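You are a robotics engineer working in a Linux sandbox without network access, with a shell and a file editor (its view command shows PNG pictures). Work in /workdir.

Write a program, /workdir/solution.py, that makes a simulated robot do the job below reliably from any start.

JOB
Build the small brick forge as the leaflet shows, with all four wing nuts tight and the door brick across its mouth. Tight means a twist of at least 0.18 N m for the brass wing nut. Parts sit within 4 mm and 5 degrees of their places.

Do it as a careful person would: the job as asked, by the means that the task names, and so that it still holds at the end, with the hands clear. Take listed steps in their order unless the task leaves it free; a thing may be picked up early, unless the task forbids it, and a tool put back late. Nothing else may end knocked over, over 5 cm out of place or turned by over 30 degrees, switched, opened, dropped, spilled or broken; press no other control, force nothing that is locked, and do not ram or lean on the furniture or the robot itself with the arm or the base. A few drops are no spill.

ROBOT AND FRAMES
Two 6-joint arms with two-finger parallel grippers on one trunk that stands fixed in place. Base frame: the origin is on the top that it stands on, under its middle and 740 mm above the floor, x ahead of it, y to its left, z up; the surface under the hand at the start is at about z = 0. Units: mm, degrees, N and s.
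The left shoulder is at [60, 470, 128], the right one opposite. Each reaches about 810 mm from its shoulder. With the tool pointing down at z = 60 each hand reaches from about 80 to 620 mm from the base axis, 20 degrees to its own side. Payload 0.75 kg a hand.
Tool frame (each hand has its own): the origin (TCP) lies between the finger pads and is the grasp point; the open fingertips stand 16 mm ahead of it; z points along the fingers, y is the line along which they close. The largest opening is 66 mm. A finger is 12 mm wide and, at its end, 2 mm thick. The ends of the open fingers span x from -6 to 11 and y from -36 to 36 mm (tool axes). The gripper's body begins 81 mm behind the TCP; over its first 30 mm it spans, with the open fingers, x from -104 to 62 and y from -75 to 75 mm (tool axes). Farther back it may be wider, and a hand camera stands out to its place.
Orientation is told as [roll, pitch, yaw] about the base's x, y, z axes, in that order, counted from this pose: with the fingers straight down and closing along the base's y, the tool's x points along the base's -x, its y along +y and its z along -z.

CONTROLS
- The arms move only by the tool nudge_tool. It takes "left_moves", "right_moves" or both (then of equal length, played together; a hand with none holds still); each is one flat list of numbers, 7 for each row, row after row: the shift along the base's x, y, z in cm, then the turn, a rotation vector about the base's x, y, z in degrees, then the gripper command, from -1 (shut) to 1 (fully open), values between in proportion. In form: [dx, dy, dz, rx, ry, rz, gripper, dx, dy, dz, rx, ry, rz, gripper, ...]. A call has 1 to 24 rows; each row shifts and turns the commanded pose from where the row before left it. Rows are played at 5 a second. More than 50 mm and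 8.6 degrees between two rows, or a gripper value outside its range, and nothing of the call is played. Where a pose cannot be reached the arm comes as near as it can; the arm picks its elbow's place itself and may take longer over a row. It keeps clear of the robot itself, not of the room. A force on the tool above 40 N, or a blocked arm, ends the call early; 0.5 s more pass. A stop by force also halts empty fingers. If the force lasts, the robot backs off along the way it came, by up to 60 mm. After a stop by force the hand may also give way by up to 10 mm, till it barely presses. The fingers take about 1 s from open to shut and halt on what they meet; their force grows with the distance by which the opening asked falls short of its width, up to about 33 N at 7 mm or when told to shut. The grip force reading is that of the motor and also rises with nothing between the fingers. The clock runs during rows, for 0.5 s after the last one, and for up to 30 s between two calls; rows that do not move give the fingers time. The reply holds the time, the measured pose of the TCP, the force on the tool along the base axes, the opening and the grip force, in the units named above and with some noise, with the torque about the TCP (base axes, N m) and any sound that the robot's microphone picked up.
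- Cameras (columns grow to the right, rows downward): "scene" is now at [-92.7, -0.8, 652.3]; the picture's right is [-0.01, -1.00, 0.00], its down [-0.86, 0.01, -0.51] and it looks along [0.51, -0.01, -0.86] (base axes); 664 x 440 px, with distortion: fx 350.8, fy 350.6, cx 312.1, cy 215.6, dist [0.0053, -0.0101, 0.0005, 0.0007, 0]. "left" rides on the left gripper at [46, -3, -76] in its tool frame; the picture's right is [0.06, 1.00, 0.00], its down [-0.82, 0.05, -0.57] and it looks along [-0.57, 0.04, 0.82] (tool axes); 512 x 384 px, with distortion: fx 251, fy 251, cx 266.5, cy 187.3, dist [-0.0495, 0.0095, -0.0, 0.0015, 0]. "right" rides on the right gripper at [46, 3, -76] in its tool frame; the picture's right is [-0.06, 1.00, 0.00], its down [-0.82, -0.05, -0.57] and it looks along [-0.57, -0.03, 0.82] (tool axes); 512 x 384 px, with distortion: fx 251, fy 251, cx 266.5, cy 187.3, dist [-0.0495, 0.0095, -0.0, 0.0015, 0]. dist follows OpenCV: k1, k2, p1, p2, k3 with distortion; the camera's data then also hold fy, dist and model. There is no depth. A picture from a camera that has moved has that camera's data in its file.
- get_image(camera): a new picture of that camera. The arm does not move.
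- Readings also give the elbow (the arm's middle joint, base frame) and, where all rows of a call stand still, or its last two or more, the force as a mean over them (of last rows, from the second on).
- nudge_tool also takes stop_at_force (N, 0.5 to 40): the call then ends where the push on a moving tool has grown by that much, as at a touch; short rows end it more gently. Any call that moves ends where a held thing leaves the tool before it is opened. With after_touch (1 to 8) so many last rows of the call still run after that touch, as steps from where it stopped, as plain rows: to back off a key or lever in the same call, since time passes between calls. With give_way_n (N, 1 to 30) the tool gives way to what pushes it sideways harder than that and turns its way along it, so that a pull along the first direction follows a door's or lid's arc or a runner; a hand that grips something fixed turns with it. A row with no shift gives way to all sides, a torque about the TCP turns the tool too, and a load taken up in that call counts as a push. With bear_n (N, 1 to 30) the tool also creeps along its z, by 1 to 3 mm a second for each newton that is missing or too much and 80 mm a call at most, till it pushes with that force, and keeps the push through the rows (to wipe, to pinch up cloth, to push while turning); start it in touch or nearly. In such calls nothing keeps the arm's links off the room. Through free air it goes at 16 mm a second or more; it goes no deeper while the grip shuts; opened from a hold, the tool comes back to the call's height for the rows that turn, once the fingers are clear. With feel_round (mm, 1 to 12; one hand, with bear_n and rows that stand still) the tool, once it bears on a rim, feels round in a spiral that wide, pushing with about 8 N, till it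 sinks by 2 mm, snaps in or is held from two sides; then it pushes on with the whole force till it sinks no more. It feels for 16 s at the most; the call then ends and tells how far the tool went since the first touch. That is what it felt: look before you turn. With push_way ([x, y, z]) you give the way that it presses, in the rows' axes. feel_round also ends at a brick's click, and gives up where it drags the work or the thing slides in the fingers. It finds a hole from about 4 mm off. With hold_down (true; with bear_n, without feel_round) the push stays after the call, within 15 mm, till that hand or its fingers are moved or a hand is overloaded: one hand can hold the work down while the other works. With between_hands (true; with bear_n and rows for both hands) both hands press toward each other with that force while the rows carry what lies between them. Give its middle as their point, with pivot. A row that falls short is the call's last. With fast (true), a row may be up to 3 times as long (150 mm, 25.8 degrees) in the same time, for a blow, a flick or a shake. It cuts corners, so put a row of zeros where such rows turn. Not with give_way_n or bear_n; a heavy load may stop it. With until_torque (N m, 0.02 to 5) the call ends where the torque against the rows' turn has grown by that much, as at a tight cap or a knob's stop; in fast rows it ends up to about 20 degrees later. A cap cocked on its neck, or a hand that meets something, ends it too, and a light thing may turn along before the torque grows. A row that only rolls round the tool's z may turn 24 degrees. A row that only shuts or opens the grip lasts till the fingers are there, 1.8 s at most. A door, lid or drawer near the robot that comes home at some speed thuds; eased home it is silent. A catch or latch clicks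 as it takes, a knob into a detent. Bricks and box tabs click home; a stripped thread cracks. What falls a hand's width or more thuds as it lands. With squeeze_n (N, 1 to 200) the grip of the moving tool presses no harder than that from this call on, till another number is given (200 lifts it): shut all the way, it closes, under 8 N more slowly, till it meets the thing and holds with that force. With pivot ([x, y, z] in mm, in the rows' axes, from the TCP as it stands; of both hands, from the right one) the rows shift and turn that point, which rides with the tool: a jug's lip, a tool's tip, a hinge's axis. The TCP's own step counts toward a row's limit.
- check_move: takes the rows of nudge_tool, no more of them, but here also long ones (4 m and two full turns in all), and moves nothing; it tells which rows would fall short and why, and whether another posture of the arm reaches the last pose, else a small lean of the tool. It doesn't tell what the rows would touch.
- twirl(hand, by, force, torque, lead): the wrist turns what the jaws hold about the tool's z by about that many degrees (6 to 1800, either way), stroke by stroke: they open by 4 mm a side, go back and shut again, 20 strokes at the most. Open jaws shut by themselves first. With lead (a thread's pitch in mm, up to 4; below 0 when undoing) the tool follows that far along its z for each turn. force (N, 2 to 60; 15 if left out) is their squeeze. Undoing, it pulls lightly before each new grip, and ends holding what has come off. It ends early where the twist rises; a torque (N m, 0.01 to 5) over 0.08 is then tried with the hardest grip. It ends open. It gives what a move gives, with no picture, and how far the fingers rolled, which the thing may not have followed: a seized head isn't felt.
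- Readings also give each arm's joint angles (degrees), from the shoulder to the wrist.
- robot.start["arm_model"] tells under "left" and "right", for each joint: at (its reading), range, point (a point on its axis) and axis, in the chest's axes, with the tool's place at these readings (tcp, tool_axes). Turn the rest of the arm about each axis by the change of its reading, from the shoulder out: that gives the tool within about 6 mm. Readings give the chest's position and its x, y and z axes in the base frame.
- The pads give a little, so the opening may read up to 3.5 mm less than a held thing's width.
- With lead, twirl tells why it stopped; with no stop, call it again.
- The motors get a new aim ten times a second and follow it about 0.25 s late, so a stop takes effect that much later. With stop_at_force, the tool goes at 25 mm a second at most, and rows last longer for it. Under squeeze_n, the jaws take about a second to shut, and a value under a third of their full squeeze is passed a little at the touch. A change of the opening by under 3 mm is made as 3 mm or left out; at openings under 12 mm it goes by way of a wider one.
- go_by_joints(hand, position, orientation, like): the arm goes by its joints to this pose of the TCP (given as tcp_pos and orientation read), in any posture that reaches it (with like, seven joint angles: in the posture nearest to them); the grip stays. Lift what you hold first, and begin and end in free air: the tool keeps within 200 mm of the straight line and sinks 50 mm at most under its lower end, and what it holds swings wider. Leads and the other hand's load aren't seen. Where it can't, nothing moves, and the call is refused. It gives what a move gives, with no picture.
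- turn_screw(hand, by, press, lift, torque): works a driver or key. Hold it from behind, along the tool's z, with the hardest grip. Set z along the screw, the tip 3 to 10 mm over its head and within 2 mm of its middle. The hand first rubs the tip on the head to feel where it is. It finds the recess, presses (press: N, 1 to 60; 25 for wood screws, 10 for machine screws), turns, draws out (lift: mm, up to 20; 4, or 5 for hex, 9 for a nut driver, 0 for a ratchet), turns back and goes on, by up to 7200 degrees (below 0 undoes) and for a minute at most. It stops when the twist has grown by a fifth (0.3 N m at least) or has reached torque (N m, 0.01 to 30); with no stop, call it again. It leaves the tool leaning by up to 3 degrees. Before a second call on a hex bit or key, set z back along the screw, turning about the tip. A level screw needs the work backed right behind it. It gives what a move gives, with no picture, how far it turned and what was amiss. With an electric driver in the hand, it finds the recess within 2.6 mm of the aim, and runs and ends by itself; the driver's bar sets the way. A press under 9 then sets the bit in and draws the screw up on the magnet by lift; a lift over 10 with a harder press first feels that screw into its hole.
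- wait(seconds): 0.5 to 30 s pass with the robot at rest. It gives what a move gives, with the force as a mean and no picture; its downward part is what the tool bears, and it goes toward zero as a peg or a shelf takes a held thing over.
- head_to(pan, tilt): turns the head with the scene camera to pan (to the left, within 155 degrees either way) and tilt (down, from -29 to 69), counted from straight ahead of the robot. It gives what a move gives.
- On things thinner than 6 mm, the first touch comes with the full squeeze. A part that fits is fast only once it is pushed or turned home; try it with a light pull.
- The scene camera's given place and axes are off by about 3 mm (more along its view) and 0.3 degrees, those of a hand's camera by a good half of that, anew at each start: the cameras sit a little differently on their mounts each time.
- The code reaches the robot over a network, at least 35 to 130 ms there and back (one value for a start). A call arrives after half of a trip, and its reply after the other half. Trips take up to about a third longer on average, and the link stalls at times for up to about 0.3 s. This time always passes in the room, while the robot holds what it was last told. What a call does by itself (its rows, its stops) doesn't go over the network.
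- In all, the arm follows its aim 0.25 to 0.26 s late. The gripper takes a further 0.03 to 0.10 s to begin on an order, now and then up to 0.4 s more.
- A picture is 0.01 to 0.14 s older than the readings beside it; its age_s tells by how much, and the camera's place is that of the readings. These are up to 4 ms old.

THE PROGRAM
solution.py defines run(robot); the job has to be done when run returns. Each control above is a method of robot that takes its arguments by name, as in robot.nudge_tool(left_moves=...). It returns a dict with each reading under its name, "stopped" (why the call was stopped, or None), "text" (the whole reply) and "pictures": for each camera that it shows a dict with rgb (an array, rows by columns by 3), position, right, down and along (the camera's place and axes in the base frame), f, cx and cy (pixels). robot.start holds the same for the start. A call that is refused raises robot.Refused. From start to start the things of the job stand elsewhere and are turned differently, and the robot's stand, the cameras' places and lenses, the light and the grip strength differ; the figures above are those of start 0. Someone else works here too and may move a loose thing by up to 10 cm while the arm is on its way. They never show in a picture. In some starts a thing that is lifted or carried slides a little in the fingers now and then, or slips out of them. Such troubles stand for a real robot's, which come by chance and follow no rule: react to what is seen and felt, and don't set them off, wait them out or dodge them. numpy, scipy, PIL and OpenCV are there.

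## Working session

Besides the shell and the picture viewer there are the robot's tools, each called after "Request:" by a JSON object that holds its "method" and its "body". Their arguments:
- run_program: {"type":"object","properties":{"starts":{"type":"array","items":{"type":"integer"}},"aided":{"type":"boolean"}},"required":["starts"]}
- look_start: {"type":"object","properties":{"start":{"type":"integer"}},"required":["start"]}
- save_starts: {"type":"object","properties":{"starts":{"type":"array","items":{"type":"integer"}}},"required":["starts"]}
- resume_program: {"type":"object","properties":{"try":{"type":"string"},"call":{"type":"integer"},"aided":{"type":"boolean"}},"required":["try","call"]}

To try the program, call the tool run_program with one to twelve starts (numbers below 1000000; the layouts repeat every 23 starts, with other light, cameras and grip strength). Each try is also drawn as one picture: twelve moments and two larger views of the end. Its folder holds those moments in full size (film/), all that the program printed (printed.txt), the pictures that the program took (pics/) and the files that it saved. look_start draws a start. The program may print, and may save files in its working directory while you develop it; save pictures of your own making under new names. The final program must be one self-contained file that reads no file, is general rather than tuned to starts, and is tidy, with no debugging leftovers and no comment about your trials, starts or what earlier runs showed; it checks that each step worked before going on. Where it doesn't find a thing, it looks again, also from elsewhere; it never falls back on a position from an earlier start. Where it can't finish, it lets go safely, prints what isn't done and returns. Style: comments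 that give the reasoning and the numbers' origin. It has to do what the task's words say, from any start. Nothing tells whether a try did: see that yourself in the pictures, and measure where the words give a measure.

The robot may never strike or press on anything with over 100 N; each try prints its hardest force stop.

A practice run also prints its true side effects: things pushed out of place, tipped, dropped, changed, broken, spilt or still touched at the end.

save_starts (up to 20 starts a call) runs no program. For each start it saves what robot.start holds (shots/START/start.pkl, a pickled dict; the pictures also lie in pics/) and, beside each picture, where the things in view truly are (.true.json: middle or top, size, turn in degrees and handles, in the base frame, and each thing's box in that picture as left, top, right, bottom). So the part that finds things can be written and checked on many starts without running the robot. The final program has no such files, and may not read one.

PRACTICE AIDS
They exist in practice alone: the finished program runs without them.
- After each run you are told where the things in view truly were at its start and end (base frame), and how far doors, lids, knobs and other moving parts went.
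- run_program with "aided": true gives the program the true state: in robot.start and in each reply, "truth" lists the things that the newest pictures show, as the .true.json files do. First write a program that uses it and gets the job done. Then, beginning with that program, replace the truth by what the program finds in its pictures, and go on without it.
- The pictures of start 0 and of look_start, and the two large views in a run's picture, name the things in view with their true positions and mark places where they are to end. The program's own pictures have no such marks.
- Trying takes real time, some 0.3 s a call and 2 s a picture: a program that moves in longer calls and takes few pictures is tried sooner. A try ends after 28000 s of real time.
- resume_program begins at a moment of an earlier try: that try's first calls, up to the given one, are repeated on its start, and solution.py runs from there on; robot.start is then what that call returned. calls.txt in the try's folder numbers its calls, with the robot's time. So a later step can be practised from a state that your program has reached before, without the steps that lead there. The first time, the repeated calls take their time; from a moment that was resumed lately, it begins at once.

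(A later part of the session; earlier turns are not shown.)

View /workdir/runs/026_start1/film.png

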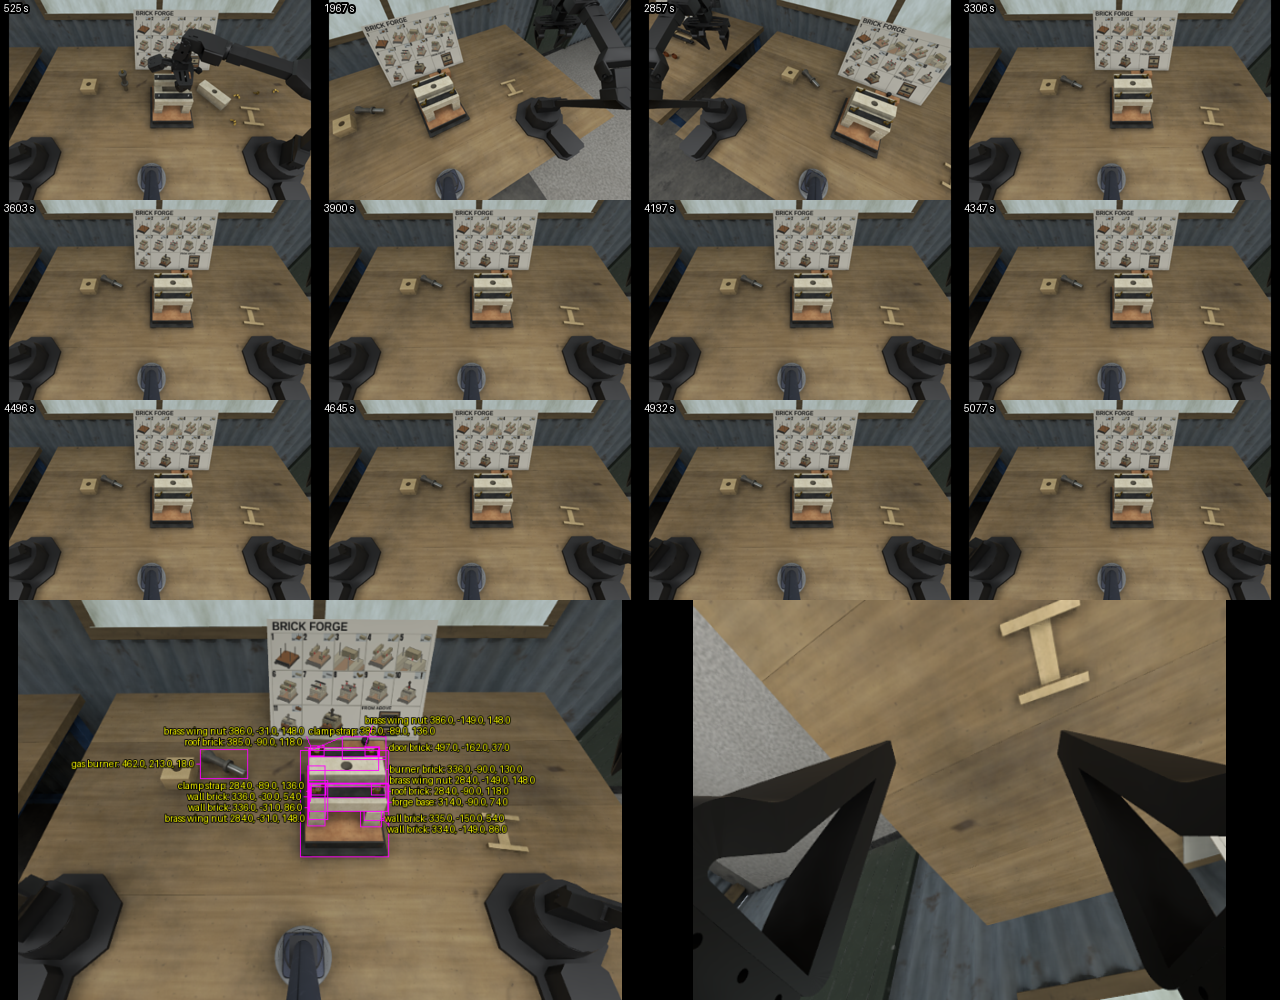

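```bash
cd /workdir; ls -la --time-style=full-iso runs/026_start1 | head -12; grep -v -e 'stops so far: ., the hardest at .. N.\]$' runs/026_start1/notes.txt > tmp/n.txt; grep -n -e TROUBLE -e CHECKP tmp/n.txt | cut -c1-170 | head -40; awk '/^\[474 /,/^\[487 /' tmp/n.txt | cut -c1-200
```

```text
total 4484
drwxr-xr-x  5 agent agent    4096 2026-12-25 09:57:50.554398806 +0000 .
drwxr-xr-x 34 agent agent    4096 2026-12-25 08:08:24.506693680 +0000 ..
-rw-r--r--  1 agent agent   62131 1970-01-01 00:00:00.000000000 +0000 calls.txt
drwxr-xr-x  2 agent agent    4096 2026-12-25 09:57:50.278398819 +0000 film
-rw-r--r--  1 agent agent 1491452 1970-01-01 00:00:00.000000000 +0000 film.png
-rw-r--r--  1 agent agent  630484 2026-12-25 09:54:37.143036306 +0000 moves.pkl
-rw-r--r--  1 agent agent  378339 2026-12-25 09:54:39.678407378 +0000 notes.txt
drwxr-xr-x  2 agent agent   20480 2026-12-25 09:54:38.790407418 +0000 ov
drwxr-xr-x  2 agent agent   53248 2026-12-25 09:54:38.686783376 +0000 pics
-rw-r--r--  1 agent agent 1791155 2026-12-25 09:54:38.698407422 +0000 pics.pkl
-rw-r--r--  1 agent agent     752 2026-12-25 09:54:39.678407378 +0000 printed.txt
2:[339 528s] CHECKPOINT step 10 call 339
124:[469 751s] CHECKPOINT step 11 call 469
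151:[486 776s]       TROUBLE the fingers closed to 45.1 mm on the wing nut
171:[503 796s]       TROUBLE the fingers closed to 38.9 mm on the wing nut
188:[518 814s]       TROUBLE the right arm was stopped: stopped in row 2 (right hand): the force on the tool passed its limit at 45 N (the readings are from after the sto
207:[533 838s]       TROUBLE the right arm was stopped: stopped in row 2 (right hand): the force on the tool passed its limit at 45 N (the readings are from after the sto
259:[571 900s]       TROUBLE the wing nut sits badly in the fingers
282:[591 941s]         TROUBLE the right arm was stopped: stopped in row 2 (right hand): the held thing left the tool; the commanded pose is now the measured one
298:[602 964s]     TROUBLE the wing nut is not where it was seen
305:[607 969s]     TROUBLE the wing nut is not where it was seen
426:[733 1189s] CHECKPOINT step 12 call 733
517:[832 1369s] CHECKPOINT step 13 call 832
637:[960 1595s] CHECKPOINT step 14 call 960
669:[990 1634s] CHECKPOINT step 15 call 990
679:[995 1648s]         TROUBLE the burner is not where it was
771:[1072 1808s]     TROUBLE no loose burner is to be seen
859:[1142 1956s]     TROUBLE no loose burner is to be seen
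947:[1212 2104s]     TROUBLE no loose burner is to be seen
1035:[1282 2253s]     TROUBLE no loose burner is to be seen
1123:[1352 2402s]     TROUBLE no loose burner is to be seen
1211:[1422 2551s]     TROUBLE no loose burner is to be seen
1299:[1492 2700s]     TROUBLE no loose burner is to be seen
1387:[1562 2849s]     TROUBLE no loose burner is to be seen
1475:[1632 2998s]     TROUBLE no loose burner is to be seen
1563:[1702 3146s]     TROUBLE no loose burner is to be seen
1651:[1772 3294s]     TROUBLE no loose burner is to be seen
1739:[1842 3442s]     TROUBLE no loose burner is to be seen
1827:[1912 3591s]     TROUBLE no loose burner is to be seen
1915:[1982 3738s]     TROUBLE no loose burner is to be seen
2003:[2052 3887s]     TROUBLE no loose burner is to be seen
2091:[2122 4036s]     TROUBLE no loose burner is to be seen
2179:[2192 4185s]     TROUBLE no loose burner is to be seen
2267:[2262 4334s]     TROUBLE no loose burner is to be seen
2355:[2332 4484s]     TROUBLE no loose burner is to be seen
2443:[2402 4632s]     TROUBLE no loose burner is to be seen
2531:[2472 4781s]     TROUBLE no loose burner is to be seen
2619:[2542 4929s]     TROUBLE no loose burner is to be seen
2707:[2612 5077s]     TROUBLE no loose burner is to be seen
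2708:[2612 5077s]   TROUBLE gave up on the burner: no loose burner is to be seen
[474 765s]       follow 1 42  lag [-0.3 -0.3  0.6] at [ 377.4 -430.4   65.7] q3 120 F [-6.1, -0.8, -0.7] w 52.2
[474 765s]       verify right wing nut@[ 386.9 -436.2    8.2]/-119 <[ 386.9 -436.2    8.2] y-119 t112>
[475 765s]         look right corr [ 0.1 -0.4 -0.3] 0.1 burner:0.93(0.8,0.2) wing n:0.83(0.9,0.1) cpu 0.2
[476 767s]       follow 3 14  lag [ 0.8 -0.4  1.5] at [ 375.7 -430.9   36.8] q3 123 F [-0.2, 0.6, 3.9] w 52.2
[476 767s]       verify right wing nut@[ 386.2 -436.8    8.2]/-119 <[ 386.9 -436.2    8.2] y-119 t112>
[477 767s]         look right corr [ 0.1 -0.1  0.1] 0.0 burner:0.77 wing n:0.67 cpu 0.2
[478 768s]       follow 1 14  lag [ 0.   0.5 -0.1] at [ 376.5 -431.8   26.4] q3 123 F [2.1, 0.6, 3.4] w 52.2
[478 768s]       settle [ 0.   0.5 -0.1 -0.2 -0.2  0. ] -> [ 0.01  0.5  -0.11 -0.19 -0.2   0.05] 0 calls
[479 769s]       follow 1 10 contact lag [ 0.6 -0.1 -0.3] at [ 376.  -431.3   18.7] q3 123 F [1.0, 0.7, 4.0] w 52.2
[484 774s]       settle [ 0.6 -0.  -2.3  0.3 -0.2  0.2] -> [-0.55  0.04 -1.84  0.06  0.8   0.42] 5 calls
[485 775s]         !! nudge_tool stopped in row 1 (right hand): the force on the tool passed its limit at 41 N (the readings are from after the stop); the commanded pose is now the measured one ['stop
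[485 775s]       opening (0,) 45.1 0.1
[486 776s]       opening (52.4,) 52.2 0.0
[486 776s]       TROUBLE the fingers closed to 45.1 mm on the wing nut
[486 776s]   recover
[489 780s]     follow 2 14  lag [1.3 0.8 0.4] at [ 372.8 -438.6   33.6] q3 124 F [0.8, -0.2, -6.3] w 52.2
[490 780s]   look scene  base:1.00 burner:1.00 roof b:0.99 strap:0.98 roof b:0.99 strap:0.69 burner:0.82 wall b:0.90 door b:0.92 wall b:0.84 wall b:0.74 wall b:0.74 short :0.79 short :0.79 cpu 0.2
[490 780s]   route [6.089316535313337,Stop(right <[ 376.5 -431.4   16.3] y-29 t180> o52 d0),Goal(<[ 419.6 -369.7    9.2] y13 t112> False),Stop(right <[ 422.1 -380.6   17.3] y103 t180> o41 d0)] cpu 3.2
[490 780s]   carry wing nut@[ 386.3 -436.8    8.2]/-119 [6.089316535313337,Stop(right <[ 376.5 -431.4   16.3] y-29 t180> o52 d0),Goal(<[ 419.6 -369.7    9.2] y13 t112> False),Stop(right <[ 422.1 -380.
[490 780s]     pick wing nut@[ 386.3 -436.8    8.2]/-119 Stop(right <[ 376.5 -431.4   16.3] y-29 t180> o52 d0)
[491 784s]       follow 1 42  lag [-0.3  2.2 -1.5] at [ 376.8 -433.6   67.8] q3 120 F [1.3, -0.9, -5.0] w 52.2
[491 784s]       verify right wing nut@[ 386.3 -436.8    8.2]/-119 <[ 386.3 -436.8    8.2] y-119 t112>
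[492 784s]         look right corr [-0.   0.   0.2] 0.0 burner:0.99 wing n:0.84(6.5,3.0) cpu 0.5
[493 786s]       follow 3 14  lag [ 2.  -0.6  2.6] at [ 372.2 -437.5   35.7] q3 123 F [0.5, -0.7, 3.7] w 52.2
[493 786s]       verify right wing nut@[ 384.2 -443.     8.2]/-116 <[ 386.3 -436.8    8.2] y-119 t112>
[494 786s]         look right corr [-0.1 -0.1 -0.3] 0.0 burner:0.73 wing n:0.73 cpu 0.2
[495 788s]       follow 1 14  lag [0.2 1.2 1.1] at [ 373.8 -439.3   25.3] q3 124 F [1.0, -0.6, 3.6] w 52.2
[495 788s]       settle [ 0.2  1.2  1.1  0.3 -0.  -0.2] -> [ 0.24  1.19  1.12  0.29 -0.02 -0.18] 0 calls
[496 789s]       follow 1 10 contact lag [-0.5 -0.9  0.4] at [ 374.5 -437.2   18. ] q3 124 F [1.4, 0.5, 3.3] w 52.2
[501 794s]       settle [-0.4 -0.9 -1.6 -0.3 -0.1 -0. ] -> [-0.31 -1.19 -1.55 -0.3   0.75  0.4 ] 5 calls
[502 795s]         !! nudge_tool stopped in row 1 (right hand): the force on the tool passed its limit at 48 N (the readings are from after the stop); the commanded pose is now the measured one ['stop
[502 795s]       opening (0,) 38.9 0.1
[503 796s]       opening (52.4,) 52.2 0.0
[503 796s]       TROUBLE the fingers closed to 38.9 mm on the wing nut
[503 796s]   recover
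[506 800s]     follow 2 14  lag [ 2.2  2.1 -0.3] at [ 368.2 -446.    34.5] q3 124 F [0.6, -0.5, -5.6] w 52.2
[507 800s]   look scene  base:1.00 burner:1.00 roof b:0.99 strap:0.98 roof b:0.98 strap:0.69 burner:0.80 wall b:0.88 door b:0.90 wall b:0.79 wall b:0.78 wall b:0.74 short :0.79 short :0.86 cpu 0.2
[507 800s]   route [6.099944376949604,Stop(right <[ 374.  -438.2   16.4] y-26 t180> o52 d0),Goal(<[ 397.3 -362.4    9.2] y5 t112> False),Stop(right <[ 398.3 -373.5   17.3] y95 t180> o41 d0)] cpu 2.8
[507 800s]   carry wing nut@[ 384.  -443.     8.3]/-116 [6.099944376949604,Stop(right <[ 374.  -438.2   16.4] y-26 t180> o52 d0),Goal(<[ 397.3 -362.4    9.2] y5 t112> False),Stop(right <[ 398.3 -373.5
[507 800s]     pick wing nut@[ 384.  -443.     8.3]/-116 Stop(right <[ 374.  -438.2   16.4] y-26 t180> o52 d0)
[508 804s]       follow 1 42  lag [1.1 3.9 2. ] at [ 372.9 -442.    64.4] q3 121 F [-0.2, 0.3, -6.4] w 52.2
[508 804s]       verify right wing nut@[ 384.  -443.     8.3]/-116 <[ 384.  -443.     8.3] y-116 t112>
[509 804s]         look right corr [0.  0.1 0.2] 0.0 burner:0.98 wing n:0.68(6.1,6.3) cpu 0.4
[510 806s]       follow 3 14  lag [0.7 0.2 0.7] at [ 373.6 -445.6   37.7] q3 123 F [0.9, 0.5, 3.7] w 52.2
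[510 806s]       verify right wing nut@[ 384.7 -449.1    8.3]/-110 <[ 384.  -443.     8.3] y-116 t112>
[511 806s]         look right corr [-0.  -0.  -0.2] 0.0 burner:0.80 wing n:0.60(0.3,0.7) cpu 0.2
[512 807s]       follow 1 14  lag [0.9 0.6 0.5] at [ 373.1 -445.8   25.9] q3 124 F [2.0, -0.3, 3.5] w 52.2
[512 807s]       settle [ 0.9  0.6  0.5  0.2 -0.3  0.4] -> [ 0.88  0.6   0.52  0.17 -0.34  0.41] 0 calls
[513 809s]       follow 1 10 contact lag [ 0.  -0.5  0.6] at [ 374.  -444.7   17.8] q3 124 F [1.3, -0.3, 5.0] w 52.2
[518 814s]         !! nudge_tool stopped in row 2 (right hand): the force on the tool passed its limit at 45 N (the readings are from after the stop); the commanded pose is now the measured one ['stop
[518 814s]       TROUBLE the right arm was stopped: stopped in row 2 (right hand): the force on the tool passed its limit at 45 N (the readings are from after the stop); the commanded pose is now the 
[518 814s]   recover
[521 817s]     follow 1 14  lag [-0.3 -0.7 -0.1] at [ 374.3 -444.    25.9] q3 124 F [-0.3, -0.7, -5.7] w 52.2
[522 817s]   look scene  base:1.00 burner:1.00 roof b:0.98 strap:0.98 roof b:0.98 strap:0.68 burner:0.76 wall b:0.86 door b:0.92 wall b:0.84 wall b:0.74 wall b:0.79 short :0.79 short :0.79 cpu 0.2
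[522 817s]   route [4.358570552202355,Stop(right <[ 366.1 -442.3   15.9] y160 t134> o52 d0),Goal(<[ 390.3 -417.2    3.2] y-40 t20> False),Stop(right <[ 395.6 -410.9   22.5] y-130 t134> o41 d0)] cpu 3.
[522 817s]   carry wing nut@[ 384.4 -449.1    8.3]/-110 [4.358570552202355,Stop(right <[ 366.1 -442.3   15.9] y160 t134> o52 d0),Goal(<[ 390.3 -417.2    3.2] y-40 t20> False),Stop(right <[ 395.6 -410.
[522 817s]     pick wing nut@[ 384.4 -449.1    8.3]/-110 Stop(right <[ 366.1 -442.3   15.9] y160 t134> o52 d0)
[524 828s]       follow 2 42  lag [2.3 0.2 1.2] at [ 363.7 -442.5   64.7] q3 151 F [5.2, 3.1, -1.2] w 52.2
[524 828s]       verify right wing nut@[ 384.4 -449.1    8.3]/-110 <[ 384.4 -449.1    8.3] y-110 t112>
[525 828s]         look right corr [-0.1  0.6  0.4] 0.1 wing n:0.41 cpu 0.2
[525 828s]         found [('wing nut@[ 388.8 -449.2    8.2]/-104', 0.65)] cpu 1.2
[526 831s]       follow 3 14  lag [-1.1  1.4  2. ] at [ 370.9 -445.9   35.8] q3 154 F [-0.1, 1.4, 3.3] w 52.2
[526 831s]       verify right wing nut@[ 388.8 -449.2    8.2]/-104 <[ 384.4 -449.1    8.3] y-110 t112>
[527 831s]         look right corr [-0.   0.  -0.2] 0.0 wing n:0.47 cpu 0.1
[527 831s]         found [('wing nut@[ 390.5 -448.7    8.2]/-101', 0.61)] cpu 0.7
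[528 833s]       follow 1 14  lag [1.2 0.5 0.7] at [ 370.1 -445.5   25.1] q3 155 F [0.8, 1.1, 2.3] w 52.2
[528 833s]       settle [ 1.2  0.5  0.7 -0.  -0.1  0.1] -> [ 1.16  0.46  0.68 -0.02 -0.14  0.07] 0 calls
[529 834s]       follow 1 10 contact lag [-0.1 -0.8 -2.3] at [ 371.3 -444.3   20. ] q3 155 F [-10.8, -1.9, 15.5] w 51.8
[533 838s]         !! nudge_tool stopped in row 2 (right hand): the force on the tool passed its limit at 45 N (the readings are from after the stop); the commanded pose is now the measured one ['stop
[533 838s]       TROUBLE the right arm was stopped: stopped in row 2 (right hand): the force on the tool passed its limit at 45 N (the readings are from after the stop); the commanded pose is now the 
[533 838s]   recover
[536 842s]     follow 1 14  lag [-0.2  0.3  0.2] at [ 373.8 -443.5   27.7] q3 155 F [-0.1, 0.7, -6.0] w 52.2
[537 842s]   look scene  base:1.00 burner:1.00 roof b:0.97 strap:0.98 roof b:0.98 strap:0.70 burner:0.82 wall b:0.86 door b:0.89 wall b:0.83 wall b:0.78 wall b:0.79 short :0.86 short :0.86 cpu 0.2
[537 842s]   route [5.435915265710419,Stop(right <[ 372.6 -445.3   16.6] y-11 t142> o52 d0),Goal(<[ 456.2 -387.1    3.2] y-17 t20> False),Stop(right <[ 458.8 -378.4   21.1] y73 t126> o41 d0)] cpu 3.0
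[537 842s]   carry wing nut@[ 390.5 -448.7    8.2]/-101 [5.435915265710419,Stop(right <[ 372.6 -445.3   16.6] y-11 t142> o52 d0),Goal(<[ 456.2 -387.1    3.2] y-17 t20> False),Stop(right <[ 458.8 -378.
[537 842s]     pick wing nut@[ 390.5 -448.7    8.2]/-101 Stop(right <[ 372.6 -445.3   16.6] y-11 t142> o52 d0)
[539 852s]       follow 2 42  lag [2.4 0.4 2.3] at [ 370.1 -445.7   64.3] q3 148 F [1.0, 0.7, 2.0] w 52.2
[539 852s]       verify right wing nut@[ 390.5 -448.7    8.2]/-101 <[ 390.5 -448.7    8.2] y-101 t112>
[540 852s]         look right corr [0.4 0.1 0.3] 0.0 wing n:0.71(3.8,7.4) cpu 0.2
[541 854s]       follow 3 14  lag [-0.4  0.2 -0.8] at [ 369.7 -443.    39.4] q3 148 F [-0.6, -2.5, 2.2] w 52.2
[541 854s]       verify right wing nut@[ 386.7 -448.4    8.2]/-108 <[ 390.5 -448.7    8.2] y-101 t112>
[542 854s]         look right corr [-0.  -0.   0.1] 0.0 wing n:0.61 cpu 0.2
[543 855s]       follow 2 14  lag [-0.2  0.2  0.5] at [ 369.8 -442.9   26.1] q3 149 F [1.4, 0.7, 1.8] w 52.2
[543 855s]       settle [-0.2  0.2  0.5 -0.1 -0.1  0.1] -> [-0.21  0.15  0.51 -0.12 -0.08  0.05] 0 calls
[544 856s]       follow 1 10 contact lag [-0.2 -0.2 -0.1] at [ 369.8 -442.5   18.7] q3 149 F [2.1, 0.0, 1.6] w 52.2
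[545 857s]       settle [-0.2 -0.2 -2.1 -0.2  0.   0.2] -> [ 0.16  0.53 -0.48 -0.88 -0.69 -0.36] 1 calls
[546 859s]       opening (0,) 31.4 32.7
[547 860s]       follow 3 14  lag [-0.   0.4 -1.3] at [ 370.  -443.7   48.9] q3 148 F [0.7, -1.2, -4.5] w 31.4
[548 860s]       look right corr [-0.  0.  0.] 0.0 wing n*:0.89(0.8,3.6) cpu 0.1
[548 860s]     place Goal(<[ 456.2 -387.1    3.2] y-17 t20> False) Stop(right <[ 458.8 -378.4   21.1] y73 t126> o41 d0)
[550 869s]       follow 2 30  lag [-0.   0.1  0.8] at [ 458.3 -379.7   40.9] q3 75 F [-8.7, -5.2, 1.3] w 31.4
[551 870s]       follow 2 9  lag [ 0.4  0.2 -0. ] at [ 457.8 -379.8   23.7] q3 76 F [0.1, 0.5, 2.2] w 31.4
[552 872s]       follow 1 9.0 contact lag [-0.1  0.1  0.2] at [ 457.3 -380.2   20.4] q3 76 F [-9.2, -3.5, 4.2] w 31.4
[553 873s]       opening (41.4,) 41.4 0.2
[554 875s]       follow 4 14  lag [-0.8 -0.5 -0.8] at [ 457.7 -379.9   65.7] q3 74 F [1.4, 0.9, -5.8] w 41.4
[555 875s]   look scene  base:0.99 burner:1.00 roof b:0.99 strap:0.98 roof b:0.98 strap:0.69 burner:0.80 wall b:0.88 door b:0.92 wall b:0.83 wall b:0.81 wall b:0.79 short :0.86 short :0.79 cpu 0.2
[555 875s]   inspect wing nut@[ 456.2 -387.1    3.2]/-17
[555 875s]     view right [ 456.19 -387.09    0.  ] 60
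[556 879s]       follow 2 42  lag [1.3 0.8 0.1] at [ 433.1 -378.4   72.4] q3 115 F [1.0, 0.1, 3.5] w 65.5
[557 879s]       look right corr [-0.1  0.  -0.1] 0.0  cpu 0.0
[557 879s]     found [('wing nut@[ 455.5 -387.1    0. ]/-5', 0.95)] cpu 1.1
[558 879s]   look scene  base:1.00 burner:1.00 roof b:0.97 strap:0.98 roof b:0.98 strap:0.69 burner:0.78 wall b:0.88 door b:0.87 wall b:0.83 wall b:0.70 wall b:0.68 short :0.86 short :0.93 cpu 0.2
< truncated lines 154-2466 >
...31.1 542.  272.1] q3 112 F [3.7, -0.3, 2.9] w 65.9
[2492 4824s]       follow 1 42  lag [ 1.6 -1.3  2.2] at [ 315.6 -230.5  165.7] q3 101 F [-4.8, -5.4, -1.9] w 65.5
[2493 4824s]       look right corr [ 0.1 -0.1  0.2] 0.0 base:0.74 burner:0.88 strap:0.86 wing n:0.82 roof b:0.98 strap:0.93 wall b:1.00 wing n:0.75 wall b:0.94 roof b:0.98 wing n:0.96 wing n:0.88 door
[2493 4824s]     view left [540. 200.   0.] 170
[2494 4828s]       follow 1 42  lag [ 0.3  0.6 -0.5] at [ 229.7 -540.6  270.5] q3 111 F [3.8, -0.7, 2.1] w 65.5
[2495 4832s]       follow 1 42  lag [-0.5  2.9  2.5] at [520.3 224.8 166.8] q3 50 F [-12.5, 6.2, -3.9] w 65.9
[2496 4832s]       look left corr [ 0.1 -0.1 -0. ] 0.0  cpu 0.1
[2496 4832s]     view right [ 540. -400.    0.] 170
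[2497 4836s]       follow 1 42  lag [ 2.3 -3.  -1.6] at [227.7 543.  271.6] q3 113 F [4.2, 1.0, 2.5] w 65.9
[2498 4839s]       follow 1 42  lag [-4.2 -1.3 -0.8] at [ 514.  -382.3  168.7] q3 69 F [-8.8, -1.8, -2.1] w 65.5
[2499 4839s]       look right corr [-0.1  0.2 -0.2] 0.0  cpu 0.0
[2499 4839s]     view left [330. 200.   0.] 170
[2500 4842s]       follow 1 42  lag [0.3 1.9 1.5] at [ 229.7 -541.9  268.5] q3 112 F [4.9, -2.6, 2.8] w 65.5
[2501 4846s]       follow 1 42  lag [-2.1  1.4 -0.2] at [320.1 230.7 169.5] q3 102 F [-5.1, 4.4, -1.3] w 65.9
[2502 4846s]       look left corr [0.  0.5 0.1] 0.0 base:0.42 door b:0.96 wall b:0.99 roof b:0.93 burner:0.91 roof b:0.85 wall b:0.91 strap:0.88 strap:0.59 cpu 0.2
[2502 4846s]     view right [ 330. -400.    0.] 170
[2503 4850s]       follow 1 42  lag [-0.2 -2.8 -0. ] at [230.2 542.8 270. ] q3 113 F [4.8, 1.3, 2.2] w 65.9
[2504 4852s]       follow 1 42  lag [ 1.6 -0.3 -0.6] at [ 296.6 -386.7  168.4] q3 120 F [1.1, -0.2, 3.5] w 65.5
[2505 4852s]       look right corr [-0.1  0.1  0. ] 0.0 base:0.76 cpu 0.1
[2505 4852s]     view left [120.   0.   0.] 170
[2506 4854s]       follow 1 42  lag [ 2.6 -2.5  0.6] at [ 227.4 -537.5  269.4] q3 112 F [0.3, 0.1, -4.6] w 65.5
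[2507 4859s]       follow 1 42  lag [ 0.4  3.5 -0.2] at [129.8  29.2 169.5] q3 78 F [-1.7, 8.2, -1.8] w 65.9
[2508 4859s]       look left corr [-0.2 -0.8  0. ] 0.1 base:0.92 wall b:0.74 wall b:0.93 roof b:0.53 cpu 0.1
[2508 4859s]     view right [ 120. -200.    0.] 170
[2509 4864s]       follow 1 42  lag [ 0.3 -4.2 -0.5] at [229.7 544.2 270.5] q3 113 F [4.0, 0.7, 1.7] w 65.9
[2510 4868s]       follow 1 42  lag [-1.3  4.1  0.5] at [  95.2 -226.4  167.3] q3 122 F [1.4, 0.3, 3.0] w 65.5
[2511 4868s]       look right corr [-0.6 -0.3 -0.1] 0.1 base:0.93 roof b:0.81 strap:0.65 wing n:0.78 wall b:0.89 wall b:0.93 wall b:0.90 wall b:0.64 burner:0.87 cpu 0.2
[2511 4868s]     view left [120. 200.   0.] 170
[2512 4871s]       follow 1 42  lag [ 0.  -2.4 -1. ] at [ 230.  -537.6  271. ] q3 111 F [1.1, -0.5, -4.1] w 65.5
[2513 4875s]       follow 1 42  lag [-1.1  0.2  0.1] at [128.2 233.2 169.2] q3 123 F [0.6, -0.3, 2.7] w 65.9
[2514 4875s]       look left corr [ 0.1  0.2 -0.1] 0.0 base:1.00 cpu 0.1
[2514 4875s]     view left [540. 400.   0.] 170
[2515 4879s]       follow 1 42  lag [ 0.2 -0.3  2. ] at [511.  418.8 167.3] q3 76 F [-9.4, 0.9, -2.4] w 65.9
[2516 4879s]       look left corr [ 0.1  0.1 -0. ] 0.0  cpu 0.0
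[2516 4879s]     view right [ 120. -400.    0.] 170
[2517 4882s]       follow 1 42  lag [ 0.8  2.6 -0.7] at [229.2 537.4 270.7] q3 113 F [5.0, 0.9, 1.9] w 65.9
[2518 4885s]       follow 1 42  lag [-2.6  1.7  1.5] at [ 171.1 -380.4  153.4] q3 128 F [0.6, -0.8, 3.0] w 65.5
[2519 4885s]       look right corr [0.4 0.2 0. ] 0.1  cpu 0.0
[2519 4885s]     view right [ 540. -600.    0.] 170
[2520 4888s]       follow 1 42  lag [ 0.7  1.  -0.8] at [ 518.1 -574.   168.7] q3 67 F [-9.7, 0.8, -2.9] w 65.5
[2521 4888s]       look right corr [0.1 0.  0. ] 0.0  cpu 0.0
[2521 4888s]     view left [330. 400.   0.] 170
[2522 4891s]       follow 1 42  lag [ 2.1 -2.9 -0.9] at [ 227.9 -537.1  270.9] q3 112 F [3.3, -1.9, 3.0] w 65.5
[2523 4894s]       follow 1 42  lag [-0.1 -0.3  0.8] at [303.5 421.9 168.5] q3 123 F [-0.2, 1.0, 3.1] w 65.9
[2524 4894s]       look left corr [0. 0. 0.] 0.0 door b:0.95 cpu 0.1
[2524 4894s]     view right [ 330. -600.    0.] 170
[2525 4897s]       follow 1 42  lag [-0.3 -0.8 -4. ] at [230.3 540.8 274. ] q3 112 F [1.7, -0.3, -3.8] w 65.9
[2526 4898s]       follow 1 42  lag [0.3 1.6 2.6] at [ 313.9 -571.1  165.2] q3 117 F [0.1, -0.3, 2.8] w 65.5
[2527 4898s]       look right corr [0. 0. 0.] 0.0  cpu 0.0
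[2527 4898s]     view left [120. 400.   0.] 170
[2528 4900s]       follow 1 42  lag [ 0.6 -0.9 -3.7] at [ 229.4 -539.1  273.7] q3 111 F [0.2, 0.8, -4.4] w 65.5
[2529 4904s]       follow 1 42  lag [-1.9 -0.6  1.7] at [128.7 347.4 153.8] q3 130 F [-0.4, 0.6, 2.9] w 65.9
[2530 4904s]       look left corr [-0. -0. -0.] 0.0  cpu 0.0
[2530 4904s]     view right [ 120. -600.    0.] 170
[2531 4908s]       follow 1 42  lag [ 1.   1.5 -0.2] at [229.  538.5 270.2] q3 113 F [1.9, -0.6, -4.1] w 65.9
[2533 4915s]       follow 1 42  lag [-1.4  0.5 -0.1] at [ 146.8 -623.5  168. ] q3 133 F [2.6, -2.4, 3.3] w 65.5
[2534 4915s]       look right corr [0. 0. 0.] 0.0  cpu 0.0
[2534 4915s]     view left [540. 600.   0.] 170
[2536 4921s]       follow 1 42  lag [-0.5  0.8  0.3] at [ 230.5 -540.8  269.7] q3 111 F [-3.3, 1.1, -4.7] w 65.5
[2537 4924s]       follow 1 42  lag [-1.5 -2.9  0.2] at [507.7 608.5 169.2] q3 72 F [-8.5, -2.1, -1.2] w 65.9
[2538 4924s]       look left corr [-0. -0. -0.] 0.0  cpu 0.0
[2538 4924s]     view left [330. 600.   0.] 170
[2539 4926s]       follow 1 42  lag [ 1.3 -1.   0.4] at [294.5 600.2 168.9] q3 119 F [5.4, 3.3, 1.3] w 65.9
[2540 4926s]       look left corr [-0. -0. -0.] 0.0  cpu 0.0
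[2540 4926s]     view left [120. 600.   0.] 170
[2541 4929s]       follow 1 42  lag [ 0.7  3.  -1.7] at [112.9 630.6 171. ] q3 134 F [2.4, 4.2, 1.7] w 65.9
[2542 4929s]       look left corr [0.1 0.  0. ] 0.0 base:0.88 cpu 0.1
[2542 4929s]     TROUBLE no loose burner is to be seen
[2542 4929s]   recover
[2545 4932s]   look scene  base:0.97 roof b:0.97 burner:1.00 strap:1.00 wall b:0.78 wall b:0.89 door b:0.88 roof b:0.90 strap:1.00 wall b:0.74 wall b:0.80 cpu 0.2
[2545 4932s]   seek burner
[2545 4932s]     survey
[2546 4936s]       follow 1 42  lag [-0.2 -0.1  1.5] at [230.2 540.1 268.5] q3 113 F [-3.7, -1.2, -4.4] w 65.9
[2548 4938s]       look scene  base:0.94 roof b:0.97 burner:0.93 strap:0.80 wall b:0.57 wall b:0.88 roof b:0.85 door b:0.90 strap:0.96 wall b:0.92 wall b:0.95 cpu 0.2
[2550 4940s]       look scene  base:0.95 roof b:0.97 burner:0.98 strap:0.91 door b:0.97 roof b:0.97 strap:1.00 wall b:1.00 wall b:0.76 wall b:0.93 wall b:0.88 cpu 0.2
[2552 4942s]       look scene  base:0.97 roof b:0.98 burner:1.00 strap:0.99 wall b:0.95 door b:0.86 wall b:0.91 roof b:0.91 strap:1.00 wall b:0.74 wall b:0.87 cpu 0.2
[2552 4942s]     view left [540.   0.   0.] 170
[2553 4948s]       follow 1 42  lag [3.8 4.  1.1] at [524.9  48.4 154.4] q3 44 F [-11.3, 7.7, -2.6] w 65.9
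[2554 4948s]       look left corr [ 0.2 -0.1 -0.1] 0.1 base:0.68 wall b:0.94 wall b:0.79 short :0.72 roof b:0.60 door b:0.95 short :0.58 cpu 0.1
[2554 4948s]     view right [ 540. -200.    0.] 170
[2555 4953s]       follow 1 42  lag [-4.2 -3.3 -1.7] at [234.2 543.3 271.7] q3 112 F [3.9, 1.6, 2.9] w 65.9
[2556 4956s]       follow 1 42  lag [ 3.5 -3.7 -1.3] at [ 502.5 -191.8  169.1] q3 43 F [-10.7, -5.8, -1.8] w 65.5
[2557 4956s]       look right corr [0.3 0.1 0.2] 0.0 door b:0.96 cpu 0.1
[2557 4956s]     view left [330.   0.   0.] 170
[2558 4961s]       follow 1 42  lag [-3.   1.6 -0.8] at [ 233.  -541.6  270.8] q3 111 F [4.3, -0.5, 3.1] w 65.5
[2559 4965s]       follow 1 42  lag [-0.6  0.1 -0. ] at [326.9  96.3 184.5] q3 85 F [-3.7, 4.1, 0.0] w 65.9
[2560 4965s]       look left corr [-0.4  0.2  0.3] 0.1 base:0.55 burner:0.98 strap:0.76 roof b:0.90 wall b:0.97 strap:0.81 wall b:0.88 wing n:0.78 roof b:0.84 wing n:0.84 cpu 0.1
[2560 4965s]     view right [ 330. -200.    0.] 170
[2561 4969s]       follow 1 42  lag [ 2.7 -0.   1. ] at [227.3 540.  269. ] q3 114 F [3.9, 1.3, 2.4] w 65.9
[2562 4973s]       follow 1 42  lag [-1.1  1.7  1.5] at [ 318.3 -233.6  166.3] q3 101 F [-4.9, -4.1, -1.7] w 65.5
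[2563 4973s]       look right corr [-0.2 -0.  -0.1] 0.1 base:0.76 burner:0.86 strap:0.75 strap:0.95 wing n:0.88 wall b:0.98 wall b:0.89 roof b:0.94 roof b:0.94 wing n:0.96 wing n:0.84 wing n:0.90 door
[2563 4973s]     view left [540. 200.   0.] 170
[2564 4977s]       follow 1 42  lag [ 2.   0.1 -1.5] at [ 228.  -540.1  271.5] q3 111 F [5.4, -0.7, 2.2] w 65.5
[2565 4981s]       follow 1 42  lag [-1.2  1.   1.3] at [521.  226.6 168. ] q3 50 F [-10.8, 5.6, -2.5] w 65.9
[2566 4981s]       look left corr [ 0.1 -0.1 -0.2] 0.0  cpu 0.0
[2566 4981s]     view right [ 540. -400.    0.] 170
[2567 4985s]       follow 1 42  lag [-0.7 -3.9 -3.7] at [230.7 543.9 273.7] q3 112 F [4.4, 1.5, 2.3] w 65.9
[2568 4988s]       follow 1 42  lag [-0.5 -2.4  2.9] at [ 510.3 -381.2  165. ] q3 71 F [-9.5, -1.8, -1.7] w 65.5
[2569 4988s]       look right corr [-0.1 -0.  -0. ] 0.0  cpu 0.0
[2569 4988s]     view left [330. 200.   0.] 170
[2570 4991s]       follow 1 42  lag [ 0.4  1.9 -1.2] at [ 229.6 -541.9  271.2] q3 111 F [4.8, -0.7, 3.0] w 65.5
[2571 4994s]       follow 1 42  lag [0.4 3.7 3.7] at [317.6 228.3 165.6] q3 103 F [-4.9, 4.7, -1.9] w 65.9
[2572 4994s]       look left corr [-0.1  0.6 -0. ] 0.0 base:0.43 door b:0.90 wall b:0.99 roof b:0.91 wall b:0.93 roof b:0.91 burner:0.89 strap:0.50 strap:0.83 cpu 0.1
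[2572 4994s]     view right [ 330. -400.    0.] 170
[2573 4998s]       follow 1 42  lag [ 1.6 -2.7 -2.1] at [228.4 542.7 272.1] q3 113 F [4.2, 0.0, 1.8] w 65.9
[2574 5000s]       follow 1 42  lag [-1.3  1.   1.7] at [ 299.5 -387.9  166.2] q3 120 F [1.0, -0.3, 3.8] w 65.5
[2575 5000s]       look right corr [0.  0.1 0.1] 0.0 base:0.86 cpu 0.0
[2575 5000s]     view left [120.   0.   0.] 170
[2576 5002s]       follow 1 42  lag [ 0.7 -0.7 -3. ] at [ 229.3 -539.3  273. ] q3 111 F [1.3, 0.7, -4.1] w 65.5
[2577 5007s]       follow 1 42  lag [ 0.4  2.5 -1.4] at [129.8  30.1 170.8] q3 78 F [-0.9, 7.8, -1.6] w 65.9
[2578 5007s]       look left corr [ 0.1 -1.   0.2] 0.1 base:0.88 wall b:0.85 wall b:1.00 roof b:0.53 cpu 0.1
[2578 5007s]     view right [ 120. -200.    0.] 170
[2579 5012s]       follow 1 42  lag [ 1.2 -2.2  1.4] at [228.8 542.2 268.6] q3 113 F [3.5, 1.1, 2.9] w 65.9
[2580 5015s]       follow 1 42  lag [ 0.5 -0.3  1. ] at [  93.5 -222.1  166.8] q3 121 F [0.6, 1.0, 3.1] w 65.5
[2581 5015s]       look right corr [-0.6 -0.3 -0. ] 0.1 base:0.92 roof b:0.90 strap:0.65 wing n:0.81 wall b:0.93 wall b:0.88 wall b:0.94 wall b:0.48 cpu 0.2
[2581 5015s]     view left [120. 200.   0.] 170
[2582 5019s]       follow 1 42  lag [ 0.5  1.3 -2.2] at [ 229.5 -541.3  272.2] q3 111 F [1.0, -0.5, -5.0] w 65.5
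[2583 5023s]       follow 1 42  lag [-2.6 -0.1  1.4] at [129.7 233.5 167.9] q3 123 F [0.7, -0.3, 3.2] w 65.9
[2584 5023s]       look left corr [-0.1  0.2 -0.1] 0.0 base:1.00 cpu 0.1
[2584 5023s]     view left [540. 400.   0.] 170
[2585 5027s]       follow 1 42  lag [-0.6 -0.5  1.4] at [511.8 419.  167.9] q3 76 F [-9.5, 0.9, -2.5] w 65.9
[2586 5027s]       look left corr [ 0.1  0.1 -0.1] 0.0  cpu 0.0
[2586 5027s]     view right [ 120. -400.    0.] 170
[2587 5030s]       follow 1 42  lag [ 1.2  2.7 -2.6] at [228.8 537.3 272.6] q3 113 F [4.5, 1.3, 2.2] w 65.9
[2588 5033s]       follow 1 42  lag [-1.2 -1.3  2.2] at [ 169.8 -377.5  152.7] q3 128 F [0.8, -0.2, 3.1] w 65.5
[2589 5033s]       look right corr [ 0.4  0.2 -0. ] 0.0  cpu 0.0
[2589 5033s]     view right [ 540. -600.    0.] 170
[2590 5036s]       follow 1 42  lag [-1.8  3.8  1.2] at [ 520.6 -576.7  166.6] q3 66 F [-8.8, 2.1, -1.3] w 65.5
[2591 5036s]       look right corr [ 0.1  0.1 -0. ] 0.0  cpu 0.0
[2591 5036s]     view left [330. 400.   0.] 170
[2592 5039s]       follow 1 42  lag [ 2.3 -3.7 -1.4] at [ 227.7 -536.3  271.4] q3 111 F [5.6, -1.6, 3.8] w 65.5
[2593 5041s]       follow 1 42  lag [-0.1 -1.1  1.5] at [303.5 422.7 167.9] q3 123 F [1.2, 0.4, 3.2] w 65.9
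[2594 5041s]       look left corr [-0.  0. -0.] 0.0 door b:1.00 cpu 0.1
[2594 5041s]     view right [ 330. -600.    0.] 170
[2595 5044s]       follow 1 42  lag [ 1.4  1.5 -3.1] at [228.6 538.5 273.1] q3 113 F [0.4, -0.5, -4.3] w 65.9
[2596 5046s]       follow 1 42  lag [-1.8  3.9  1.3] at [ 316.  -573.4  166.6] q3 116 F [0.4, -0.8, 3.5] w 65.5
[2597 5046s]       look right corr [ 0.  0. -0.] 0.0  cpu 0.0
[2597 5046s]     view left [120. 400.   0.] 170
[2598 5048s]       follow 1 42  lag [ 1.2 -5.1 -3.2] at [ 228.8 -534.9  273.2] q3 111 F [0.2, 0.9, -3.9] w 65.5
[2599 5052s]       follow 1 42  lag [-2.2 -1.9  2.8] at [128.9 348.7 152.7] q3 131 F [0.4, -0.6, 3.0] w 65.9
[2600 5052s]       look left corr [ 0. -0.  0.] 0.0  cpu 0.0
[2600 5052s]     view right [ 120. -600.    0.] 170
[2601 5056s]       follow 1 42  lag [ 0.6 -0.6 -2.6] at [229.4 540.6 272.6] q3 113 F [1.1, -0.2, -3.7] w 65.9
[2603 5062s]       follow 1 42  lag [1.3 2.6 0.3] at [ 144.2 -625.6  167.5] q3 133 F [1.5, -1.8, 3.2] w 65.5
[2604 5062s]       look right corr [ 0.  0. -0.] 0.0  cpu 0.0
[2604 5062s]     view left [540. 600.   0.] 170
[2606 5069s]       follow 1 42  lag [-0.7 -0.3  2.9] at [ 230.7 -539.7  267.1] q3 112 F [-2.7, 1.5, -4.3] w 65.5
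[2607 5072s]       follow 1 42  lag [-1.6 -2.3  1.5] at [507.8 607.8 167.9] q3 72 F [-8.9, -2.2, -1.9] w 65.9
[2608 5072s]       look left corr [ 0. -0.  0.] 0.0  cpu 0.0
[2608 5072s]     view left [330. 600.   0.] 170
[2609 5074s]       follow 1 42  lag [ 2.2  0.8 -1.2] at [293.6 598.4 170.6] q3 119 F [6.1, 3.7, 2.0] w 65.9
[2610 5074s]       look left corr [ 0. -0.  0.] 0.0  cpu 0.0
[2610 5074s]     view left [120. 600.   0.] 170
[2611 5077s]       follow 1 42  lag [-1.6  2.8 -0.3] at [115.2 630.8 169.7] q3 135 F [2.5, 4.1, 1.6] w 65.9
[2612 5077s]       look left corr [ 0.1  0.  -0. ] 0.0 base:0.89 cpu 0.1
[2612 5077s]     TROUBLE no loose burner is to be seen
[2612 5077s]   TROUBLE gave up on the burner: no loose burner is to be seen
[2612 5077s] Traceback (most recent call last):
  File "solution.py", line 2157, in run
    for n in range(number, len(STEPS)): job.step(n)
                                        ~~~~~~~~^^^
  File "solution.py", line 2078, in <lambda>
    f = getattr(cls, name); setattr(cls, name, lambda self, *a, **k: h(f, self, *a, **k))
                                                                     ~^^^^^^^^^^^^^^^^^^
  File "solution.py", line 2120, in _
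    return f(job, number)
  File "solution.py", line 2058, in g
    try: return f(self, *a, **k)
                ~^^^^^^^^^^^^^^^
  File "solution.py", line 1922, in step
    raise Trouble(f"gave up on the {kind.name}: {last}")
<run_path>.Trouble: gave up on the burner: no loose burner is to be seen

[2612 5077s] END [('base@[335.6 -89.5  -0.1]/0', False), ('leaflet@[ 566.6 -123.1   -0. ]/0', False), ('holder@[427.5 316.3  -0. ]/2', False), ('wall brick@[335.9 -29.4  54.5]/0', True), ('wall brick@
```

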